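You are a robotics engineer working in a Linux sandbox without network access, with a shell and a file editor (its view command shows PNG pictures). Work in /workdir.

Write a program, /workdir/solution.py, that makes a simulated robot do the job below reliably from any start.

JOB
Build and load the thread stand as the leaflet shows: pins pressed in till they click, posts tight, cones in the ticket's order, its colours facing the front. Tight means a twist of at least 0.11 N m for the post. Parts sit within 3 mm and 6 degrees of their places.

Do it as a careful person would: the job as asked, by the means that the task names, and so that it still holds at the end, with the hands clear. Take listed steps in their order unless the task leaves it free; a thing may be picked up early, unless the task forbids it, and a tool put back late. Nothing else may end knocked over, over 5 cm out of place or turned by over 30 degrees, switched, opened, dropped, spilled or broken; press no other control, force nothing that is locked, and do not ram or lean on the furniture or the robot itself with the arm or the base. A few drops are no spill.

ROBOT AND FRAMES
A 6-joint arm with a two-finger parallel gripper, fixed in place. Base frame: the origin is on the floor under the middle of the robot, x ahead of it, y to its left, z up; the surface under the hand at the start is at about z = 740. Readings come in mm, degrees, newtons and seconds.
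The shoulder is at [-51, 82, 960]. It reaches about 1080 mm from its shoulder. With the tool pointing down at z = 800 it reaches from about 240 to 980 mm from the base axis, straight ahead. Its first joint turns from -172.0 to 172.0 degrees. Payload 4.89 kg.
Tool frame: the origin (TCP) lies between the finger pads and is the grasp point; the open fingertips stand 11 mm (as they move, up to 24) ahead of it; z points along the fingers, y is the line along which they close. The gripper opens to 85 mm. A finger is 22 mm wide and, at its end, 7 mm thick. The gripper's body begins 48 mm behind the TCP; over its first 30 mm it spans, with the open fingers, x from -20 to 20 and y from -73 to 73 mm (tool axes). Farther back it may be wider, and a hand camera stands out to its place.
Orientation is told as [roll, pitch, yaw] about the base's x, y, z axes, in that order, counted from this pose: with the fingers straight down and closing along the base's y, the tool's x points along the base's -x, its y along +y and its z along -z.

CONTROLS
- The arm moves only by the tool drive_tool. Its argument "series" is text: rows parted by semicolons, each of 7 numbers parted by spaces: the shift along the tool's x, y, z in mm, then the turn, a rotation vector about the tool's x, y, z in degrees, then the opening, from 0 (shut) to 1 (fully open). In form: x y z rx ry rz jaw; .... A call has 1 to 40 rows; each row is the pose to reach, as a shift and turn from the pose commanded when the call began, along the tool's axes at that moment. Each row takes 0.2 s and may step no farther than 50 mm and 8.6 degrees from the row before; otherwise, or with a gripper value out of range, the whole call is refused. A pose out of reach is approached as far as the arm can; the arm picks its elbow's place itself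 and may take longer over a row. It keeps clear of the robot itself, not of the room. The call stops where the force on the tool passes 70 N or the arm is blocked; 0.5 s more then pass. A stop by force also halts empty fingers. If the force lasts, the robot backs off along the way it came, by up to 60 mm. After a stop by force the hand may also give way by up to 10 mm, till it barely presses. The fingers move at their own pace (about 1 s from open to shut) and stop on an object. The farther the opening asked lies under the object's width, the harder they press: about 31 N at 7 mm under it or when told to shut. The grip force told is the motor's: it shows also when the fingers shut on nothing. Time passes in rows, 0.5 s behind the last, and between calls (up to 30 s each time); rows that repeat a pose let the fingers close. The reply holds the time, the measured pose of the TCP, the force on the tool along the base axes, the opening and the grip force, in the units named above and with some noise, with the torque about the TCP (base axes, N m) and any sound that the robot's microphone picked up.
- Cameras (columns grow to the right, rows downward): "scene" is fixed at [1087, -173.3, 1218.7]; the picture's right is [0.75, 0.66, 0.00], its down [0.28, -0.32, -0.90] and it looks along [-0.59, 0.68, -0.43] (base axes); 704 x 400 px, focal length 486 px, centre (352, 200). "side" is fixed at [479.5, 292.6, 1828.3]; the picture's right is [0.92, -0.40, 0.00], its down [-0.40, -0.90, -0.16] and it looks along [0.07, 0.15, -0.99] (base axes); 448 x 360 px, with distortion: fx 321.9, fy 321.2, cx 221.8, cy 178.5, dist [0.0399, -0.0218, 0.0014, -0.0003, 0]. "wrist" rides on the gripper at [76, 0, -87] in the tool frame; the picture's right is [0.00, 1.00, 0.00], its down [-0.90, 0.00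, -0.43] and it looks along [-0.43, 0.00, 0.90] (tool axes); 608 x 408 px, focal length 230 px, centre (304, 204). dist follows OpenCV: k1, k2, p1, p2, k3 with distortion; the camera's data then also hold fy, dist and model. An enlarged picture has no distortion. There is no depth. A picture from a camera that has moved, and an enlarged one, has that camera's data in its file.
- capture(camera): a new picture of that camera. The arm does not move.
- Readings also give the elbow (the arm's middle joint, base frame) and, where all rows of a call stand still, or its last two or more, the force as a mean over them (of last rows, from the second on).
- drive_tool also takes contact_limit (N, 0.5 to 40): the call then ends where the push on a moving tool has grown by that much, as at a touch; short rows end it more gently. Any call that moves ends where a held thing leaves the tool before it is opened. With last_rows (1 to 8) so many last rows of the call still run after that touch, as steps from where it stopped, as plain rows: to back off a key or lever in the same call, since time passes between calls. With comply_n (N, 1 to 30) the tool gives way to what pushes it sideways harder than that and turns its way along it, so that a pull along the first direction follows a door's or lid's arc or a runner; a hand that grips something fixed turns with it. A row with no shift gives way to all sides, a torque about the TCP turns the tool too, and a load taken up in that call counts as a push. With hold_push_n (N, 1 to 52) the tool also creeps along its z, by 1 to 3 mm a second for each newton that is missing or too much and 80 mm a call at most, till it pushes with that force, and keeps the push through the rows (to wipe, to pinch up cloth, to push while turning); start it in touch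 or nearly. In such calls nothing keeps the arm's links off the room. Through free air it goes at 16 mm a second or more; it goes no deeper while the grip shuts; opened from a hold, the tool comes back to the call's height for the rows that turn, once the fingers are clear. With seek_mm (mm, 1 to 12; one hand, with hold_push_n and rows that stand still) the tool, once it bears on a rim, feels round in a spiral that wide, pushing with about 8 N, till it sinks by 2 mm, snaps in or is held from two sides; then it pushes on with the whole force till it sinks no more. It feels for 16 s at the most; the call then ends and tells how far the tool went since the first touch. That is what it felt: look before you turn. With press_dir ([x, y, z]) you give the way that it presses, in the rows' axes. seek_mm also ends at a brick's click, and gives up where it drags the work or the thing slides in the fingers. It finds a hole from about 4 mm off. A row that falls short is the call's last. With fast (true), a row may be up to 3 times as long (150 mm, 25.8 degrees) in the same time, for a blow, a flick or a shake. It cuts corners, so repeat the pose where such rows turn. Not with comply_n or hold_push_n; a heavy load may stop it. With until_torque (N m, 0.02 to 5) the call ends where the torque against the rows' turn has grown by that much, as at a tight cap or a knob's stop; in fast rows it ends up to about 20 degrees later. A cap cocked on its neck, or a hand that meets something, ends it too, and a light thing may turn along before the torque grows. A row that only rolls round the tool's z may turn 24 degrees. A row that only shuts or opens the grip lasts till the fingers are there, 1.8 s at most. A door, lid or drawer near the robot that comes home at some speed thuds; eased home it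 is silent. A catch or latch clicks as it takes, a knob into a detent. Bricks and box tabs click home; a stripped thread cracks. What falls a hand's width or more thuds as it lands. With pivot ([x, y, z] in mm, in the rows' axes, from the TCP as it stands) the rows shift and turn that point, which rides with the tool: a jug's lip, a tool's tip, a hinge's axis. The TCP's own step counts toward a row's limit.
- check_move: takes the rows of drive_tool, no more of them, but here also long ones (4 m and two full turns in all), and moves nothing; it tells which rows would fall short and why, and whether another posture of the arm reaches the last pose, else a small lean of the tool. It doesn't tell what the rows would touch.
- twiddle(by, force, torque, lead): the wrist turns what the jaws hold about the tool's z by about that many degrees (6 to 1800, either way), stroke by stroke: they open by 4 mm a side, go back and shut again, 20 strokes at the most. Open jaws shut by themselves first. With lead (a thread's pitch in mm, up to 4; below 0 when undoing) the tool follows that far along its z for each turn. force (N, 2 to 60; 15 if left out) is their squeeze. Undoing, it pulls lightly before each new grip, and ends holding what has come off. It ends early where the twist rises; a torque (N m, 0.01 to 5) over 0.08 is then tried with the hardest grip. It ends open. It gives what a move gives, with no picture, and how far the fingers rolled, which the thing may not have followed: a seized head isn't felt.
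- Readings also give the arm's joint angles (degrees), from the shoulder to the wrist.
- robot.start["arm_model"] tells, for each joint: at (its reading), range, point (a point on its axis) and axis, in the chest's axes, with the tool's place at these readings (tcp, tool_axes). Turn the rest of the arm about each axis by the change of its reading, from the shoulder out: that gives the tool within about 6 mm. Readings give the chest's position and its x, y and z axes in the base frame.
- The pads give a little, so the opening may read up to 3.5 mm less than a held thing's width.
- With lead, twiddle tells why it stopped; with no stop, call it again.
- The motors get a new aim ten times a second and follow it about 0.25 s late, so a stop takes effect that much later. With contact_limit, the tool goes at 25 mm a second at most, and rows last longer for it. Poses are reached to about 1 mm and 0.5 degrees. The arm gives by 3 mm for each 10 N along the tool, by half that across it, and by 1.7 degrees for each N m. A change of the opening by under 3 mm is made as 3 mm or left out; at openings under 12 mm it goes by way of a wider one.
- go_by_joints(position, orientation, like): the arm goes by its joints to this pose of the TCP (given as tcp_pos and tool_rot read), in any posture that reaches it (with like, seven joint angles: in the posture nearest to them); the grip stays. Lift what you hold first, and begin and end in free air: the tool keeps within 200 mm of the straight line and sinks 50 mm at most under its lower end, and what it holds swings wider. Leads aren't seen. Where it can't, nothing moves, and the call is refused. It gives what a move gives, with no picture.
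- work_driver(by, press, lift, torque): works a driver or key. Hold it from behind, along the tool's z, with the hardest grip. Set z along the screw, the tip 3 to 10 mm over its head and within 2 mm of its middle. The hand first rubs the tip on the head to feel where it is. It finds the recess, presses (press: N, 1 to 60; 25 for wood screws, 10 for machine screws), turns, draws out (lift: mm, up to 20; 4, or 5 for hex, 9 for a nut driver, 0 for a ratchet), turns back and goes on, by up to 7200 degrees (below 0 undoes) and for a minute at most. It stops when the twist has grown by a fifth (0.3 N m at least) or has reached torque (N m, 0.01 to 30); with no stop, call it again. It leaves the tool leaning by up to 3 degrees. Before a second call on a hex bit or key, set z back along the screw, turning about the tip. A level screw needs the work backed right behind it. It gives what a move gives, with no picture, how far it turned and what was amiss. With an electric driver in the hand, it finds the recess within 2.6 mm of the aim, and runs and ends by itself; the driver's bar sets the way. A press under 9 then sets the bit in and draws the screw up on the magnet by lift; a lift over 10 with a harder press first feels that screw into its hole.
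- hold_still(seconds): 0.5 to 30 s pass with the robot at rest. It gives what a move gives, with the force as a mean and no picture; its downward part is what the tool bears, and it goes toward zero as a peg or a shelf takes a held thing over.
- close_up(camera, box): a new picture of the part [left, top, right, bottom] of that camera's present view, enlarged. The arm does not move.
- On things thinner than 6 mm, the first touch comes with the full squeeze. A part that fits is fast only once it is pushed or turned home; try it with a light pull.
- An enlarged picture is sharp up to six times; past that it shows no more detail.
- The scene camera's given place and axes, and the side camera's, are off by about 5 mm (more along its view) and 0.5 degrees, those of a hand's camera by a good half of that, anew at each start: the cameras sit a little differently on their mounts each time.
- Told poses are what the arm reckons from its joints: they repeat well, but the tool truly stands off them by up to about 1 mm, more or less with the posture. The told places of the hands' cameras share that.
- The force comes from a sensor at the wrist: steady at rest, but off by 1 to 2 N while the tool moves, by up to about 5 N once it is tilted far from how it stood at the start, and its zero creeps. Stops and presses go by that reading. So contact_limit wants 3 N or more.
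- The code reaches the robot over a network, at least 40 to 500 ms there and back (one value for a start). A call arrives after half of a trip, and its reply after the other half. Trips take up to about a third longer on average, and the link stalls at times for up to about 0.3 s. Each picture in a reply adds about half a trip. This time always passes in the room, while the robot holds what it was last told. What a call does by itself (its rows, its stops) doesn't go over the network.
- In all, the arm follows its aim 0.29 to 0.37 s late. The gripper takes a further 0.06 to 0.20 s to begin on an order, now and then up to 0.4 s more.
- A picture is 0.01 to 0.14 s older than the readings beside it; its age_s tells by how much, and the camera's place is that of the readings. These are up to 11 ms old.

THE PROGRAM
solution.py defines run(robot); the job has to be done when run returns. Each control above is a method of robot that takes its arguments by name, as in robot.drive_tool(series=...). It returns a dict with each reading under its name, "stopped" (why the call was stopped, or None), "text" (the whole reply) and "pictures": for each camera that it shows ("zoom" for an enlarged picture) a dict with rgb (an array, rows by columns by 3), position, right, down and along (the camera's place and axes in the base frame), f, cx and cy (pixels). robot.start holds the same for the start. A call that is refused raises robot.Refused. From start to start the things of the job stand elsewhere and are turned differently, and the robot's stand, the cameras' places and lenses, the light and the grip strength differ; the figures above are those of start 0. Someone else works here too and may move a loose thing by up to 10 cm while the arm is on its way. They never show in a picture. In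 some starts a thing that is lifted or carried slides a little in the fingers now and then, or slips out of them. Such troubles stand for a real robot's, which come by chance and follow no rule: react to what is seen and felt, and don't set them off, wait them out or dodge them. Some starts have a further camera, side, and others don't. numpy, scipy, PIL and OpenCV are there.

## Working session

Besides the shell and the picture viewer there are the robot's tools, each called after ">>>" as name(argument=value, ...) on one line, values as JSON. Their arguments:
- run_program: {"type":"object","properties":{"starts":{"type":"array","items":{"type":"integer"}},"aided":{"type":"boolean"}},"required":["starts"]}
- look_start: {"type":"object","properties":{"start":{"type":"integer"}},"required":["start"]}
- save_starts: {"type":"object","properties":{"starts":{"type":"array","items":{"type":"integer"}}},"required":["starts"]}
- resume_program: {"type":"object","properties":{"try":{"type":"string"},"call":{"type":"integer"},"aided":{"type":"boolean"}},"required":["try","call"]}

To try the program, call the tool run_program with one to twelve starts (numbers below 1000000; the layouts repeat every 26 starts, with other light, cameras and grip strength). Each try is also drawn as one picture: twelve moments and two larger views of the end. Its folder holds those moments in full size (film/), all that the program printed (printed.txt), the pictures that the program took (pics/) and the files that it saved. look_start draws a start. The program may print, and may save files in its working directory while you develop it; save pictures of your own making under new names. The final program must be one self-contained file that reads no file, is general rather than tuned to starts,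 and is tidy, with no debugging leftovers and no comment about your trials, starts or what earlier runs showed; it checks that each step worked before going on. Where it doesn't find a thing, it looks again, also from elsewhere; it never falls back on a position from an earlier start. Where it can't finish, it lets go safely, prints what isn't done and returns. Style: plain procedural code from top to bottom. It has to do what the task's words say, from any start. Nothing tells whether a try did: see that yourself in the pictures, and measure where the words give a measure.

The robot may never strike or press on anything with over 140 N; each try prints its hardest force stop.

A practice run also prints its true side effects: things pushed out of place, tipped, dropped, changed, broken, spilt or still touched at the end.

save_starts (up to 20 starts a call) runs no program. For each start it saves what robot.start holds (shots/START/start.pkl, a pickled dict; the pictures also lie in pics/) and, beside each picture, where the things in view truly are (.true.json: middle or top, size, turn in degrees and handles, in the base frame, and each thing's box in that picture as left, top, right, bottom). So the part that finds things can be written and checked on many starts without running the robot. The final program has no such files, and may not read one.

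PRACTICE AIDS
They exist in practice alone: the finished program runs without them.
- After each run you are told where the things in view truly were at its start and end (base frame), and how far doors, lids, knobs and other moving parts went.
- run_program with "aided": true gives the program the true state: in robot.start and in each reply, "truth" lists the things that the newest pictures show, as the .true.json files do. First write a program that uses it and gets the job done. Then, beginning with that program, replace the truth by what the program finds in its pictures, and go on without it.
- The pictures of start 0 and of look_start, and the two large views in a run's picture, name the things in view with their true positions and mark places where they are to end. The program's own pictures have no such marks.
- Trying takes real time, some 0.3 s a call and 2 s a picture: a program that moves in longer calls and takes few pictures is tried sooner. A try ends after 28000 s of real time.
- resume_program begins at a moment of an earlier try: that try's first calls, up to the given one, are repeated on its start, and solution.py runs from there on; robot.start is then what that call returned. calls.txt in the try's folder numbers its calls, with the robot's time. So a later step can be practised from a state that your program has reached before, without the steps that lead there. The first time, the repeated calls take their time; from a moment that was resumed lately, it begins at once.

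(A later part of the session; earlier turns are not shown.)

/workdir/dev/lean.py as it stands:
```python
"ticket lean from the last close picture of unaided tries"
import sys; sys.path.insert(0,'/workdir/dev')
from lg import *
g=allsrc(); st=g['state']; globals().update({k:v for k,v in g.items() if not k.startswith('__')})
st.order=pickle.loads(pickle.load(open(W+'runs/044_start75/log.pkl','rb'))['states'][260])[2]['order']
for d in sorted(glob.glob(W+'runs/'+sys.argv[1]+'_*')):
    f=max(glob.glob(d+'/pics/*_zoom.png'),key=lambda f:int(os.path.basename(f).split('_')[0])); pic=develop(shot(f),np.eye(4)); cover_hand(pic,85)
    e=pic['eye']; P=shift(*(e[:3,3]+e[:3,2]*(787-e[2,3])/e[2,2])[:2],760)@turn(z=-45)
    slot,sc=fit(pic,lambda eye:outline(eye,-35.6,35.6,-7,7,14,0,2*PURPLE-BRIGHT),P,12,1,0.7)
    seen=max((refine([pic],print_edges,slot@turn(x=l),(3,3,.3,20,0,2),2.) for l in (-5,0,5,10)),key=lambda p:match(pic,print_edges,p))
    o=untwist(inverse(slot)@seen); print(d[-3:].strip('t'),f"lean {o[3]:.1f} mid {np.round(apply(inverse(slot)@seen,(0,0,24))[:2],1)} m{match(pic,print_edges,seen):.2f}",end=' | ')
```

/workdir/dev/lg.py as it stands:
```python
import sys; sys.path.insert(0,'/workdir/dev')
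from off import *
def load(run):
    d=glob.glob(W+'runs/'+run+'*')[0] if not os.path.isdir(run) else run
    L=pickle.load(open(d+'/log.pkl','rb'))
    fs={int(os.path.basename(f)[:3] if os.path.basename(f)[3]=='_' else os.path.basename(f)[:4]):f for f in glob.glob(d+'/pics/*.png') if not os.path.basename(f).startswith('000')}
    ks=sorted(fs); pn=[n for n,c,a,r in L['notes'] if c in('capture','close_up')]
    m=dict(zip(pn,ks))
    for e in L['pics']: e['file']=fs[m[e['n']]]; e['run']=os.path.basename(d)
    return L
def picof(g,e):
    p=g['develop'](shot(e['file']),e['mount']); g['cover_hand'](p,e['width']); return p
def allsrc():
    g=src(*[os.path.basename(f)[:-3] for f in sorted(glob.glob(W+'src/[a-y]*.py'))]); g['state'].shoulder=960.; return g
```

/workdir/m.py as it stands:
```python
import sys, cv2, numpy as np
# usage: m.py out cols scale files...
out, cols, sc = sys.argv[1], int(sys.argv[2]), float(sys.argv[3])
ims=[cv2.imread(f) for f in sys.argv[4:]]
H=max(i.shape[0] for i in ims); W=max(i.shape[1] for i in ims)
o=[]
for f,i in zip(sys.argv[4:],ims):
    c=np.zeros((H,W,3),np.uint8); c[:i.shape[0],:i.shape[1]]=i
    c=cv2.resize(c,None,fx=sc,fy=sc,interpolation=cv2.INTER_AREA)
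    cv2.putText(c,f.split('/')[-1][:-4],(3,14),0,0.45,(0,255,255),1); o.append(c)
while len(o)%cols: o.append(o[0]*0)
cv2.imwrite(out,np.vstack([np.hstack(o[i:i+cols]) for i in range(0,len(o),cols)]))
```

>>> run_program(starts=[127,131,128,95,96,97,98,100,103,106])

```text
start 127: the program ran to its end; ended at 1117 s after 372 calls; force stops 0; side effects: none; picture: runs/047_start127/film.png
truly, at the start (base frame, mm): cone seat middle [428.0, 411.0, 751.0], turned 124.0 degrees; embroidery cone middle [864.0, 142.0, 783.0], turned -57.0 degrees; cone seat middle [281.0, 777.0, 751.0], turned 152.0 degrees; embroidery cone middle [990.0, 443.0, 783.0], turned -32.0 degrees; cone seat middle [506.0, 605.0, 751.0], turned 15.0 degrees; embroidery cone middle [648.0, 257.0, 783.0], turned -45.0 degrees; cone seat middle [615.0, 370.0, 751.0], turned 65.0 degrees; embroidery cone middle [948.0, 269.0, 783.0], turned -7.0 degrees; guide rail middle [784.0, 564.0, 746.0], turned -49.0 degrees; colour ticket middle [750.0, 282.0, 772.0], turned -47.0 degrees; spool pin middle [453.0, 813.0, 788.0], turned -59.0 degrees; spool pin middle [479.0, 770.0, 788.0], turned -59.0 degrees; spool pin middle [505.0, 728.0, 788.0], turned -59.0 degrees; spool pin middle [531.0, 685.0, 788.0], turned -59.0 degrees; post middle [513.0, 831.0, 826.0], turned -59.0 degrees; post middle [574.0, 728.0, 826.0], turned -59.0 degrees
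truly, at the end (base frame, mm): cone seat middle [635.0, 553.0, 771.0], turned 154.0 degrees; embroidery cone middle [636.0, 553.0, 808.0], turned -117.0 degrees; cone seat middle [767.0, 422.0, 771.0], turned 122.0 degrees; embroidery cone middle [678.0, 510.0, 808.0], turned -3.0 degrees; cone seat middle [722.0, 465.0, 771.0], turned 15.0 degrees; embroidery cone middle [723.0, 465.0, 808.0], turned -91.0 degrees; cone seat middle [679.0, 510.0, 771.0], turned 78.0 degrees; embroidery cone middle [767.0, 421.0, 808.0], turned -53.0 degrees; guide rail middle [701.0, 487.0, 916.0], turned 135.0 degrees; colour ticket middle [667.0, 453.0, 784.0], turned -45.0 degrees; spool pin middle [635.0, 553.0, 783.0], turned 15.0 degrees; spool pin middle [678.0, 509.0, 783.0], turned -135.0 degrees; spool pin middle [722.0, 466.0, 783.0], turned -135.0 degrees; spool pin middle [766.0, 422.0, 783.0], turned -105.0 degrees; post middle [596.0, 592.0, 843.0], turned -57.0 degrees; post middle [805.0, 383.0, 843.0], turned -57.0 degrees
Done.

start 131: the program ran to its end; ended at 1039 s after 387 calls; force stops 0; side effects: none; picture: runs/047_start131/film.png
truly, at the start (base frame, mm): cone seat middle [134.0, 588.0, 751.0], turned -89.0 degrees; embroidery cone middle [688.0, -53.0, 783.0], turned -4.0 degrees; cone seat middle [391.0, 239.0, 751.0], turned -24.0 degrees; embroidery cone middle [774.0, 194.0, 783.0], turned 29.0 degrees; cone seat middle [190.0, 444.0, 751.0], turned -118.0 degrees; embroidery cone middle [694.0, 159.0, 783.0], turned -59.0 degrees; cone seat middle [389.0, 356.0, 751.0], turned 35.0 degrees; embroidery cone middle [825.0, 91.0, 783.0], turned -80.0 degrees; guide rail middle [646.0, 408.0, 746.0], turned -44.0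 degrees; colour ticket middle [495.0, 214.0, 772.0], turned -19.0 degrees; spool pin middle [252.0, 629.0, 788.0], turned -54.0 degrees; spool pin middle [281.0, 588.0, 788.0], turned -54.0 degrees; spool pin middle [310.0, 548.0, 788.0], turned -54.0 degrees; spool pin middle [340.0, 507.0, 788.0], turned -54.0 degrees; post middle [309.0, 652.0, 826.0], turned -54.0 degrees; post middle [380.0, 554.0, 826.0], turned -54.0 degrees
truly, at the end (base frame, mm): cone seat middle [625.0, 281.0, 771.0], turned -44.0 degrees; embroidery cone middle [493.0, 412.0, 808.0], turned -64.0 degrees; cone seat middle [537.0, 368.0, 771.0], turned -59.0 degrees; embroidery cone middle [537.0, 370.0, 808.0], turned 89.0 degrees; cone seat middle [493.0, 412.0, 771.0], turned -179.0 degrees; embroidery cone middle [580.0, 325.0, 808.0], turned -14.0 degrees; cone seat middle [580.0, 324.0, 771.0], turned 35.0 degrees; embroidery cone middle [625.0, 281.0, 808.0], turned -20.0 degrees; guide rail middle [559.0, 346.0, 916.0], turned 135.0 degrees; colour ticket middle [528.0, 314.0, 784.0], turned -45.0 degrees; spool pin middle [493.0, 412.0, 783.0], turned -90.0 degrees; spool pin middle [537.0, 368.0, 783.0], turned -121.0 degrees; spool pin middle [581.0, 325.0, 783.0], turned 31.0 degrees; spool pin middle [624.0, 281.0, 783.0], turned -106.0 degrees; post middle [454.0, 451.0, 843.0], turned -56.0 degrees; post middle [663.0, 242.0, 843.0], turned -74.0 degrees
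Trying again: the seat is not where it was seen
Done.

start 128: the program ran to its end; ended at 1022 s after 378 calls; force stops 0; side effects: none; picture: runs/047_start128/film.png
truly, at the start (base frame, mm): cone seat middle [510.0, 836.0, 751.0], turned -71.0 degrees; embroidery cone middle [758.0, 106.0, 783.0], turned 79.0 degrees; cone seat middle [272.0, 659.0, 751.0], turned 147.0 degrees; embroidery cone middle [790.0, 324.0, 783.0], turned -15.0 degrees; cone seat middle [382.0, 536.0, 751.0], turned -25.0 degrees; embroidery cone middle [715.0, 203.0, 783.0], turned -46.0 degrees; cone seat middle [498.0, 391.0, 751.0], turned 85.0 degrees; embroidery cone middle [821.0, 170.0, 783.0], turned 72.0 degrees; guide rail middle [695.0, 606.0, 746.0], turned -44.0 degrees; colour ticket middle [654.0, 284.0, 772.0], turned -54.0 degrees; spool pin middle [335.0, 757.0, 788.0], turned -42.0 degrees; spool pin middle [372.0, 723.0, 788.0], turned -42.0 degrees; spool pin middle [409.0, 689.0, 788.0], turned -42.0 degrees; spool pin middle [446.0, 655.0, 788.0], turned -42.0 degrees; post middle [387.0, 791.0, 826.0], turned -42.0 degrees; post middle [476.0, 710.0, 826.0], turned -42.0 degrees
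truly, at the end (base frame, mm): cone seat middle [695.0, 422.0, 771.0], turned -101.0 degrees; embroidery cone middle [564.0, 553.0, 808.0], turned 19.0 degrees; cone seat middle [651.0, 466.0, 771.0], turned 147.0 degrees; embroidery cone middle [607.0, 510.0, 808.0], turned 0.0 degrees; cone seat middle [607.0, 510.0, 771.0], turned -25.0 degrees; embroidery cone middle [651.0, 466.0, 808.0], turned -91.0 degrees; cone seat middle [563.0, 553.0, 771.0], turned 55.0 degrees; embroidery cone middle [695.0, 422.0, 808.0], turned 132.0 degrees; guide rail middle [629.0, 488.0, 916.0], turned 135.0 degrees; colour ticket middle [596.0, 456.0, 784.0], turned -45.0 degrees; spool pin middle [563.0, 553.0, 783.0], turned -76.0 degrees; spool pin middle [607.0, 510.0, 783.0], turned -120.0 degrees; spool pin middle [651.0, 466.0, 783.0], turned 29.0 degrees; spool pin middle [695.0, 422.0, 783.0], turned -105.0 degrees; post middle [525.0, 592.0, 843.0], turned -40.0 degrees; post middle [734.0, 383.0, 843.0], turned -42.0 degrees
Done.

start 95: the program ran to its end; ended at 1016 s after 379 calls; force stops 0; side effects: none; picture: runs/047_start95/film.png
truly, at the start (base frame, mm): cone seat middle [288.0, 672.0, 751.0], turned -118.0 degrees; embroidery cone middle [853.0, 167.0, 783.0], turned -35.0 degrees; cone seat middle [401.0, 504.0, 751.0], turned 19.0 degrees; embroidery cone middle [836.0, 308.0, 783.0], turned -46.0 degrees; cone seat middle [336.0, 598.0, 751.0], turned 55.0 degrees; embroidery cone middle [649.0, 215.0, 783.0], turned 125.0 degrees; cone seat middle [486.0, 346.0, 751.0], turned 69.0 degrees; embroidery cone middle [927.0, 224.0, 783.0], turned 140.0 degrees; guide rail middle [725.0, 544.0, 746.0], turned -48.0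 degrees; colour ticket middle [625.0, 321.0, 772.0], turned -28.0 degrees; spool pin middle [378.0, 762.0, 788.0], turned -37.0 degrees; spool pin middle [418.0, 732.0, 788.0], turned -37.0 degrees; spool pin middle [458.0, 702.0, 788.0], turned -37.0 degrees; spool pin middle [498.0, 672.0, 788.0], turned -37.0 degrees; post middle [426.0, 801.0, 826.0], turned -37.0 degrees; post middle [522.0, 729.0, 826.0], turned -37.0 degrees
truly, at the end (base frame, mm): cone seat middle [695.0, 422.0, 771.0], turned -151.0 degrees; embroidery cone middle [564.0, 555.0, 808.0], turned -94.0 degrees; cone seat middle [608.0, 509.0, 771.0], turned 19.0 degrees; embroidery cone middle [608.0, 509.0, 808.0], turned 0.0 degrees; cone seat middle [651.0, 466.0, 771.0], turned 55.0 degrees; embroidery cone middle [652.0, 465.0, 808.0], turned 155.0 degrees; cone seat middle [564.0, 554.0, 771.0], turned 54.0 degrees; embroidery cone middle [696.0, 422.0, 808.0], turned -160.0 degrees; guide rail middle [630.0, 488.0, 916.0], turned 135.0 degrees; colour ticket middle [598.0, 455.0, 784.0], turned -45.0 degrees; spool pin middle [563.0, 553.0, 783.0], turned 16.0 degrees; spool pin middle [607.0, 509.0, 783.0], turned -132.0 degrees; spool pin middle [651.0, 466.0, 783.0], turned 17.0 degrees; spool pin middle [695.0, 422.0, 783.0], turned 1.0 degrees; post middle [524.0, 592.0, 843.0], turned -27.0 degrees; post middle [734.0, 383.0, 843.0], turned -26.0 degrees
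Done.

start 96: the program ran to its end; ended at 1032 s after 372 calls; force stops 0; side effects: none; picture: runs/047_start96/film.png
truly, at the start (base frame, mm): cone seat middle [272.0, 902.0, 751.0], turned -165.0 degrees; embroidery cone middle [651.0, 211.0, 783.0], turned -72.0 degrees; cone seat middle [250.0, 584.0, 751.0], turned 55.0 degrees; embroidery cone middle [813.0, 364.0, 783.0], turned -74.0 degrees; cone seat middle [125.0, 711.0, 751.0], turned 162.0 degrees; embroidery cone middle [724.0, 321.0, 783.0], turned 108.0 degrees; cone seat middle [416.0, 516.0, 751.0], turned -6.0 degrees; embroidery cone middle [808.0, 262.0, 783.0], turned -57.0 degrees; guide rail middle [648.0, 580.0, 746.0], turned -45.0 degrees; colour ticket middle [607.0, 342.0, 772.0], turned -17.0 degrees; spool pin middle [314.0, 764.0, 788.0], turned -46.0 degrees; spool pin middle [348.0, 727.0, 788.0], turned -46.0 degrees; spool pin middle [383.0, 691.0, 788.0], turned -46.0 degrees; spool pin middle [417.0, 655.0, 788.0], turned -46.0 degrees; post middle [368.0, 794.0, 826.0], turned -46.0 degrees; post middle [450.0, 707.0, 826.0], turned -46.0 degrees
truly, at the end (base frame, mm): cone seat middle [660.0, 457.0, 771.0], turned 149.0 degrees; embroidery cone middle [528.0, 589.0, 808.0], turned -132.0 degrees; cone seat middle [528.0, 589.0, 771.0], turned 10.0 degrees; embroidery cone middle [573.0, 544.0, 808.0], turned -30.0 degrees; cone seat middle [616.0, 501.0, 771.0], turned 163.0 degrees; embroidery cone middle [616.0, 501.0, 808.0], turned 63.0 degrees; cone seat middle [572.0, 545.0, 771.0], turned -6.0 degrees; embroidery cone middle [660.0, 456.0, 808.0], turned 3.0 degrees; guide rail middle [594.0, 523.0, 916.0], turned 135.0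 degrees; colour ticket middle [561.0, 489.0, 784.0], turned -45.0 degrees; spool pin middle [529.0, 589.0, 783.0], turned -75.0 degrees; spool pin middle [572.0, 545.0, 783.0], turned -120.0 degrees; spool pin middle [616.0, 501.0, 783.0], turned 30.0 degrees; spool pin middle [660.0, 457.0, 783.0], turned -106.0 degrees; post middle [490.0, 628.0, 843.0], turned -41.0 degrees; post middle [699.0, 418.0, 843.0], turned -40.0 degrees
Done.

start 97: the program ran to its end; ended at 1276 s after 447 calls; force stops 0; side effects: none; picture: runs/047_start97/film.png
truly, at the start (base frame, mm): cone seat middle [460.0, 248.0, 751.0], turned -34.0 degrees; embroidery cone middle [811.0, 17.0, 783.0], turned -177.0 degrees; cone seat middle [364.0, 380.0, 751.0], turned 106.0 degrees; embroidery cone middle [850.0, 197.0, 783.0], turned -177.0 degrees; cone seat middle [393.0, 296.0, 751.0], turned -63.0 degrees; embroidery cone middle [758.0, 123.0, 783.0], turned -176.0 degrees; cone seat middle [240.0, 497.0, 751.0], turned 179.0 degrees; embroidery cone middle [907.0, 84.0, 783.0], turned 38.0 degrees; guide rail middle [655.0, 402.0, 746.0], turned -50.0 degrees; colour ticket middle [583.0, 129.0, 772.0], turned -82.0 degrees; spool pin middle [357.0, 623.0, 788.0], turned -38.0 degrees; spool pin middle [397.0, 593.0, 788.0], turned -38.0 degrees; spool pin middle [437.0, 562.0, 788.0], turned -38.0 degrees; spool pin middle [476.0, 532.0, 788.0], turned -38.0 degrees; post middle [406.0, 661.0, 826.0], turned -38.0 degrees; post middle [501.0, 588.0, 826.0], turned -38.0 degrees
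truly, at the end (base frame, mm): cone seat middle [572.0, 333.0, 771.0], turned -49.0 degrees; embroidery cone middle [529.0, 376.0, 808.0], turned 122.0 degrees; cone seat middle [616.0, 289.0, 771.0], turned 121.0 degrees; embroidery cone middle [572.0, 333.0, 808.0], turned 138.0 degrees; cone seat middle [529.0, 377.0, 771.0], turned -38.0 degrees; embroidery cone middle [616.0, 289.0, 808.0], turned 154.0 degrees; cone seat middle [660.0, 245.0, 771.0], turned 149.0 degrees; embroidery cone middle [661.0, 245.0, 808.0], turned 95.0 degrees; guide rail middle [594.0, 312.0, 916.0], turned 135.0 degrees; colour ticket middle [560.0, 278.0, 784.0], turned -45.0 degrees; spool pin middle [529.0, 377.0, 783.0], turned -91.0 degrees; spool pin middle [572.0, 333.0, 783.0], turned -121.0 degrees; spool pin middle [616.0, 289.0, 783.0], turned 31.0 degrees; spool pin middle [660.0, 245.0, 783.0], turned 0.0 degrees; post middle [490.0, 416.0, 843.0], turned -41.0 degrees; post middle [699.0, 207.0, 843.0], turned -26.0 degrees
Trying again: the seat slipped out of the fingers
Trying again: the ticket slipped out of the fingers
Done.

start 98: the program ran to its end; ended at 1301 s after 419 calls; force stops 0; side effects: none; picture: runs/047_start98/film.png
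truly, at the start (base frame, mm): cone seat middle [286.0, 474.0, 751.0], turned -140.0 degrees; embroidery cone middle [737.0, 151.0, 783.0], turned -55.0 degrees; cone seat middle [476.0, 373.0, 751.0], turned 154.0 degrees; embroidery cone middle [783.0, 280.0, 783.0], turned -70.0 degrees; cone seat middle [453.0, 292.0, 751.0], turned -69.0 degrees; embroidery cone middle [648.0, 212.0, 783.0], turned 140.0 degrees; cone seat middle [360.0, 398.0, 751.0], turned 58.0 degrees; embroidery cone middle [828.0, 195.0, 783.0], turned -81.0 degrees; guide rail middle [473.0, 453.0, 746.0], turned 134.0 degrees; colour ticket middle [557.0, 241.0, 772.0], turned -62.0 degrees; spool pin middle [330.0, 735.0, 788.0], turned -43.0 degrees; spool pin middle [367.0, 700.0, 788.0], turned -43.0 degrees; spool pin middle [403.0, 666.0, 788.0], turned -43.0 degrees; spool pin middle [440.0, 632.0, 788.0], turned -43.0 degrees; post middle [382.0, 768.0, 826.0], turned -43.0 degrees; post middle [470.0, 687.0, 826.0], turned -43.0 degrees
truly, at the end (base frame, mm): cone seat middle [616.0, 430.0, 771.0], turned -140.0 degrees; embroidery cone middle [528.0, 518.0, 808.0], turned -115.0 degrees; cone seat middle [660.0, 386.0, 771.0], turned -176.0 degrees; embroidery cone middle [572.0, 474.0, 808.0], turned -115.0 degrees; cone seat middle [528.0, 518.0, 771.0], turned -39.0 degrees; embroidery cone middle [617.0, 430.0, 808.0], turned 95.0 degrees; cone seat middle [572.0, 474.0, 771.0], turned 73.0 degrees; embroidery cone middle [661.0, 387.0, 808.0], turned -38.0 degrees; guide rail middle [594.0, 452.0, 916.0], turned 135.0 degrees; colour ticket middle [562.0, 421.0, 784.0], turned -45.0 degrees; spool pin middle [528.0, 518.0, 783.0], turned -90.0 degrees; spool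 pin middle [572.0, 474.0, 783.0], turned -120.0 degrees; spool pin middle [616.0, 431.0, 783.0], turned 30.0 degrees; spool pin middle [660.0, 387.0, 783.0], turned -90.0 degrees; post middle [489.0, 557.0, 843.0], turned -40.0 degrees; post middle [699.0, 348.0, 843.0], turned -41.0 degrees
Trying again: the cone is not where it was seen
Done.

start 100: the program ran to its end; ended at 1087 s after 378 calls; force stops 0; side effects: none; picture: runs/047_start100/film.png
truly, at the start (base frame, mm): cone seat middle [391.0, 418.0, 751.0], turned 61.0 degrees; embroidery cone middle [799.0, 195.0, 783.0], turned -75.0 degrees; cone seat middle [320.0, 700.0, 751.0], turned -95.0 degrees; embroidery cone middle [884.0, 353.0, 783.0], turned -80.0 degrees; cone seat middle [519.0, 375.0, 751.0], turned -164.0 degrees; embroidery cone middle [714.0, 216.0, 783.0], turned -55.0 degrees; cone seat middle [426.0, 514.0, 751.0], turned 100.0 degrees; embroidery cone middle [828.0, 288.0, 783.0], turned 24.0 degrees; guide rail middle [683.0, 573.0, 746.0], turned -43.0 degrees; colour ticket middle [561.0, 282.0, 772.0], turned -63.0 degrees; spool pin middle [385.0, 802.0, 788.0], turned -51.0 degrees; spool pin middle [417.0, 763.0, 788.0], turned -51.0 degrees; spool pin middle [449.0, 725.0, 788.0], turned -51.0 degrees; spool pin middle [481.0, 686.0, 788.0], turned -51.0 degrees; post middle [441.0, 828.0, 826.0], turned -51.0 degrees; post middle [518.0, 736.0, 826.0], turned -51.0 degrees
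truly, at the end (base frame, mm): cone seat middle [564.0, 553.0, 771.0], turned 91.0 degrees; embroidery cone middle [565.0, 552.0, 808.0], turned -136.0 degrees; cone seat middle [696.0, 421.0, 771.0], turned -125.0 degrees; embroidery cone middle [608.0, 509.0, 808.0], turned -34.0 degrees; cone seat middle [608.0, 509.0, 771.0], turned -164.0 degrees; embroidery cone middle [652.0, 466.0, 808.0], turned -11.0 degrees; cone seat middle [652.0, 465.0, 771.0], turned 85.0 degrees; embroidery cone middle [696.0, 421.0, 808.0], turned 84.0 degrees; guide rail middle [629.0, 487.0, 916.0], turned -45.0 degrees; colour ticket middle [597.0, 455.0, 784.0], turned -45.0 degrees; spool pin middle [564.0, 553.0, 783.0], turned -76.0 degrees; spool pin middle [608.0, 509.0, 783.0], turned -135.0 degrees; spool pin middle [652.0, 465.0, 783.0], turned 31.0 degrees; spool pin middle [696.0, 421.0, 783.0], turned -14.0 degrees; post middle [525.0, 592.0, 843.0], turned -40.0 degrees; post middle [734.0, 382.0, 843.0], turned -59.0 degrees
Done.

start 103: the program ran to its end; ended at 1044 s after 409 calls; force stops 0; side effects: none; picture: runs/047_start103/film.png
truly, at the start (base frame, mm): cone seat middle [427.0, 418.0, 751.0], turned -71.0 degrees; embroidery cone middle [707.0, 155.0, 783.0], turned -20.0 degrees; cone seat middle [542.0, 399.0, 751.0], turned -80.0 degrees; embroidery cone middle [860.0, 362.0, 783.0], turned 53.0 degrees; cone seat middle [539.0, 743.0, 751.0], turned -92.0 degrees; embroidery cone middle [780.0, 228.0, 783.0], turned -39.0 degrees; cone seat middle [345.0, 570.0, 751.0], turned -115.0 degrees; embroidery cone middle [929.0, 299.0, 783.0], turned -28.0 degrees; guide rail middle [666.0, 566.0, 746.0], turned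 -45.0 degrees; colour ticket middle [609.0, 323.0, 772.0], turned -47.0 degrees; spool pin middle [305.0, 721.0, 788.0], turned -31.0 degrees; spool pin middle [348.0, 695.0, 788.0], turned -31.0 degrees; spool pin middle [391.0, 670.0, 788.0], turned -31.0 degrees; spool pin middle [433.0, 644.0, 788.0], turned -31.0 degrees; post middle [349.0, 765.0, 826.0], turned -31.0 degrees; post middle [452.0, 703.0, 826.0], turned -31.0 degrees
truly, at the end (base frame, mm): cone seat middle [564.0, 553.0, 771.0], turned -26.0 degrees; embroidery cone middle [564.0, 554.0, 808.0], turned -74.0 degrees; cone seat middle [607.0, 509.0, 771.0], turned -77.0 degrees; embroidery cone middle [607.0, 510.0, 808.0], turned 8.0 degrees; cone seat middle [695.0, 422.0, 771.0], turned -62.0 degrees; embroidery cone middle [651.0, 466.0, 808.0], turned -83.0 degrees; cone seat middle [651.0, 465.0, 771.0], turned -115.0 degrees; embroidery cone middle [695.0, 422.0, 808.0], turned -74.0 degrees; guide rail middle [629.0, 488.0, 916.0], turned 135.0 degrees; colour ticket middle [597.0, 457.0, 784.0], turned -45.0 degrees; spool pin middle [563.0, 553.0, 783.0], turned 15.0 degrees; spool pin middle [607.0, 510.0, 783.0], turned -120.0 degrees; spool pin middle [651.0, 466.0, 783.0], turned 30.0 degrees; spool pin middle [695.0, 422.0, 783.0], turned -105.0 degrees; post middle [524.0, 592.0, 843.0], turned -12.0 degrees; post middle [733.0, 383.0, 843.0], turned -43.0 degrees
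Trying again: the cone slipped out of the fingers
Done.

start 106: the program ran to its end; ended at 1080 s after 408 calls; force stops 0; side effects: none; picture: runs/047_start106/film.png
truly, at the start (base frame, mm): cone seat middle [380.0, 414.0, 751.0], turned 171.0 degrees; embroidery cone middle [707.0, 145.0, 783.0], turned 139.0 degrees; cone seat middle [433.0, 347.0, 751.0], turned 77.0 degrees; embroidery cone middle [682.0, 292.0, 783.0], turned 122.0 degrees; cone seat middle [204.0, 672.0, 751.0], turned 169.0 degrees; embroidery cone middle [598.0, 214.0, 783.0], turned -73.0 degrees; cone seat middle [303.0, 578.0, 751.0], turned -134.0 degrees; embroidery cone middle [777.0, 198.0, 783.0], turned -78.0 degrees; guide rail middle [582.0, 530.0, 746.0], turned -47.0 degrees; colour ticket middle [524.0, 267.0, 772.0], turned -56.0 degrees; spool pin middle [307.0, 826.0, 788.0], turned -59.0 degrees; spool pin middle [333.0, 784.0, 788.0], turned -59.0 degrees; spool pin middle [358.0, 741.0, 788.0], turned -59.0 degrees; spool pin middle [384.0, 698.0, 788.0], turned -59.0 degrees; post middle [366.0, 844.0, 826.0], turned -59.0 degrees; post middle [428.0, 741.0, 826.0], turned -59.0 degrees
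truly, at the end (base frame, mm): cone seat middle [501.0, 474.0, 771.0], turned 171.0 degrees; embroidery cone middle [458.0, 519.0, 808.0], turned 80.0 degrees; cone seat middle [458.0, 518.0, 771.0], turned 47.0 degrees; embroidery cone middle [501.0, 474.0, 808.0], turned 107.0 degrees; cone seat middle [589.0, 386.0, 771.0], turned 170.0 degrees; embroidery cone middle [545.0, 431.0, 808.0], turned -28.0 degrees; cone seat middle [545.0, 430.0, 771.0], turned -125.0 degrees; embroidery cone middle [589.0, 386.0, 808.0], turned -18.0 degrees; guide rail middle [524.0, 452.0, 916.0], turned -45.0 degrees; colour ticket middle [491.0, 422.0, 784.0], turned -45.0 degrees; spool pin middle [458.0, 518.0, 783.0], turned -60.0 degrees; spool pin middle [502.0, 475.0, 783.0], turned -120.0 degrees; spool pin middle [545.0, 431.0, 783.0], turned -150.0 degrees; spool pin middle [589.0, 387.0, 783.0], turned -106.0 degrees; post middle [419.0, 558.0, 843.0], turned -56.0 degrees; post middle [628.0, 348.0, 843.0], turned -64.0 degrees
Trying again: the seat slipped out of the fingers
Done.
```

```bash
cd /workdir && cat dev/ends.sh; bash dev/ends.sh 047; python3 dev/lean.py 047; ls runs/047_start127
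```

```text
#!/bin/bash
# last close picture of each try of a run
fs=""; for d in /workdir/runs/$1_*; do cp $(ls $d/pics/*_zoom.png | sort -V | tail -1) /tmp/$(basename $d).png; fs="$fs /tmp/$(basename $d).png"; done
python3 /workdir/m.py /tmp/m.png 4 0.62 $fs
100 lean -0.1 mid [-0.8  0.4] m0.85 | 103 lean -2.6 mid [-1.1  1.2] m0.87 | 106 lean -4.1 mid [-0.9  1.6] m0.83 | 127 lean 3.9 mid [ 1.2 -1.1] m0.80 | 128 lean -0.0 mid [-1.1  0.2] m0.84 | 131 lean -3.2 mid [0.5 0.8] m0.78 | 95 lean -3.5 mid [0.8 1.5] m0.78 | 96 lean 4.3 mid [ 0.4 -1.6] m0.80 | 97 lean 4.0 mid [-1.3 -3.5] m0.83 | 98 lean -3.7 mid [-0.3  2.8] m0.87 | calls.txt
film
film.png
pics
printed.txt
solution.py
```

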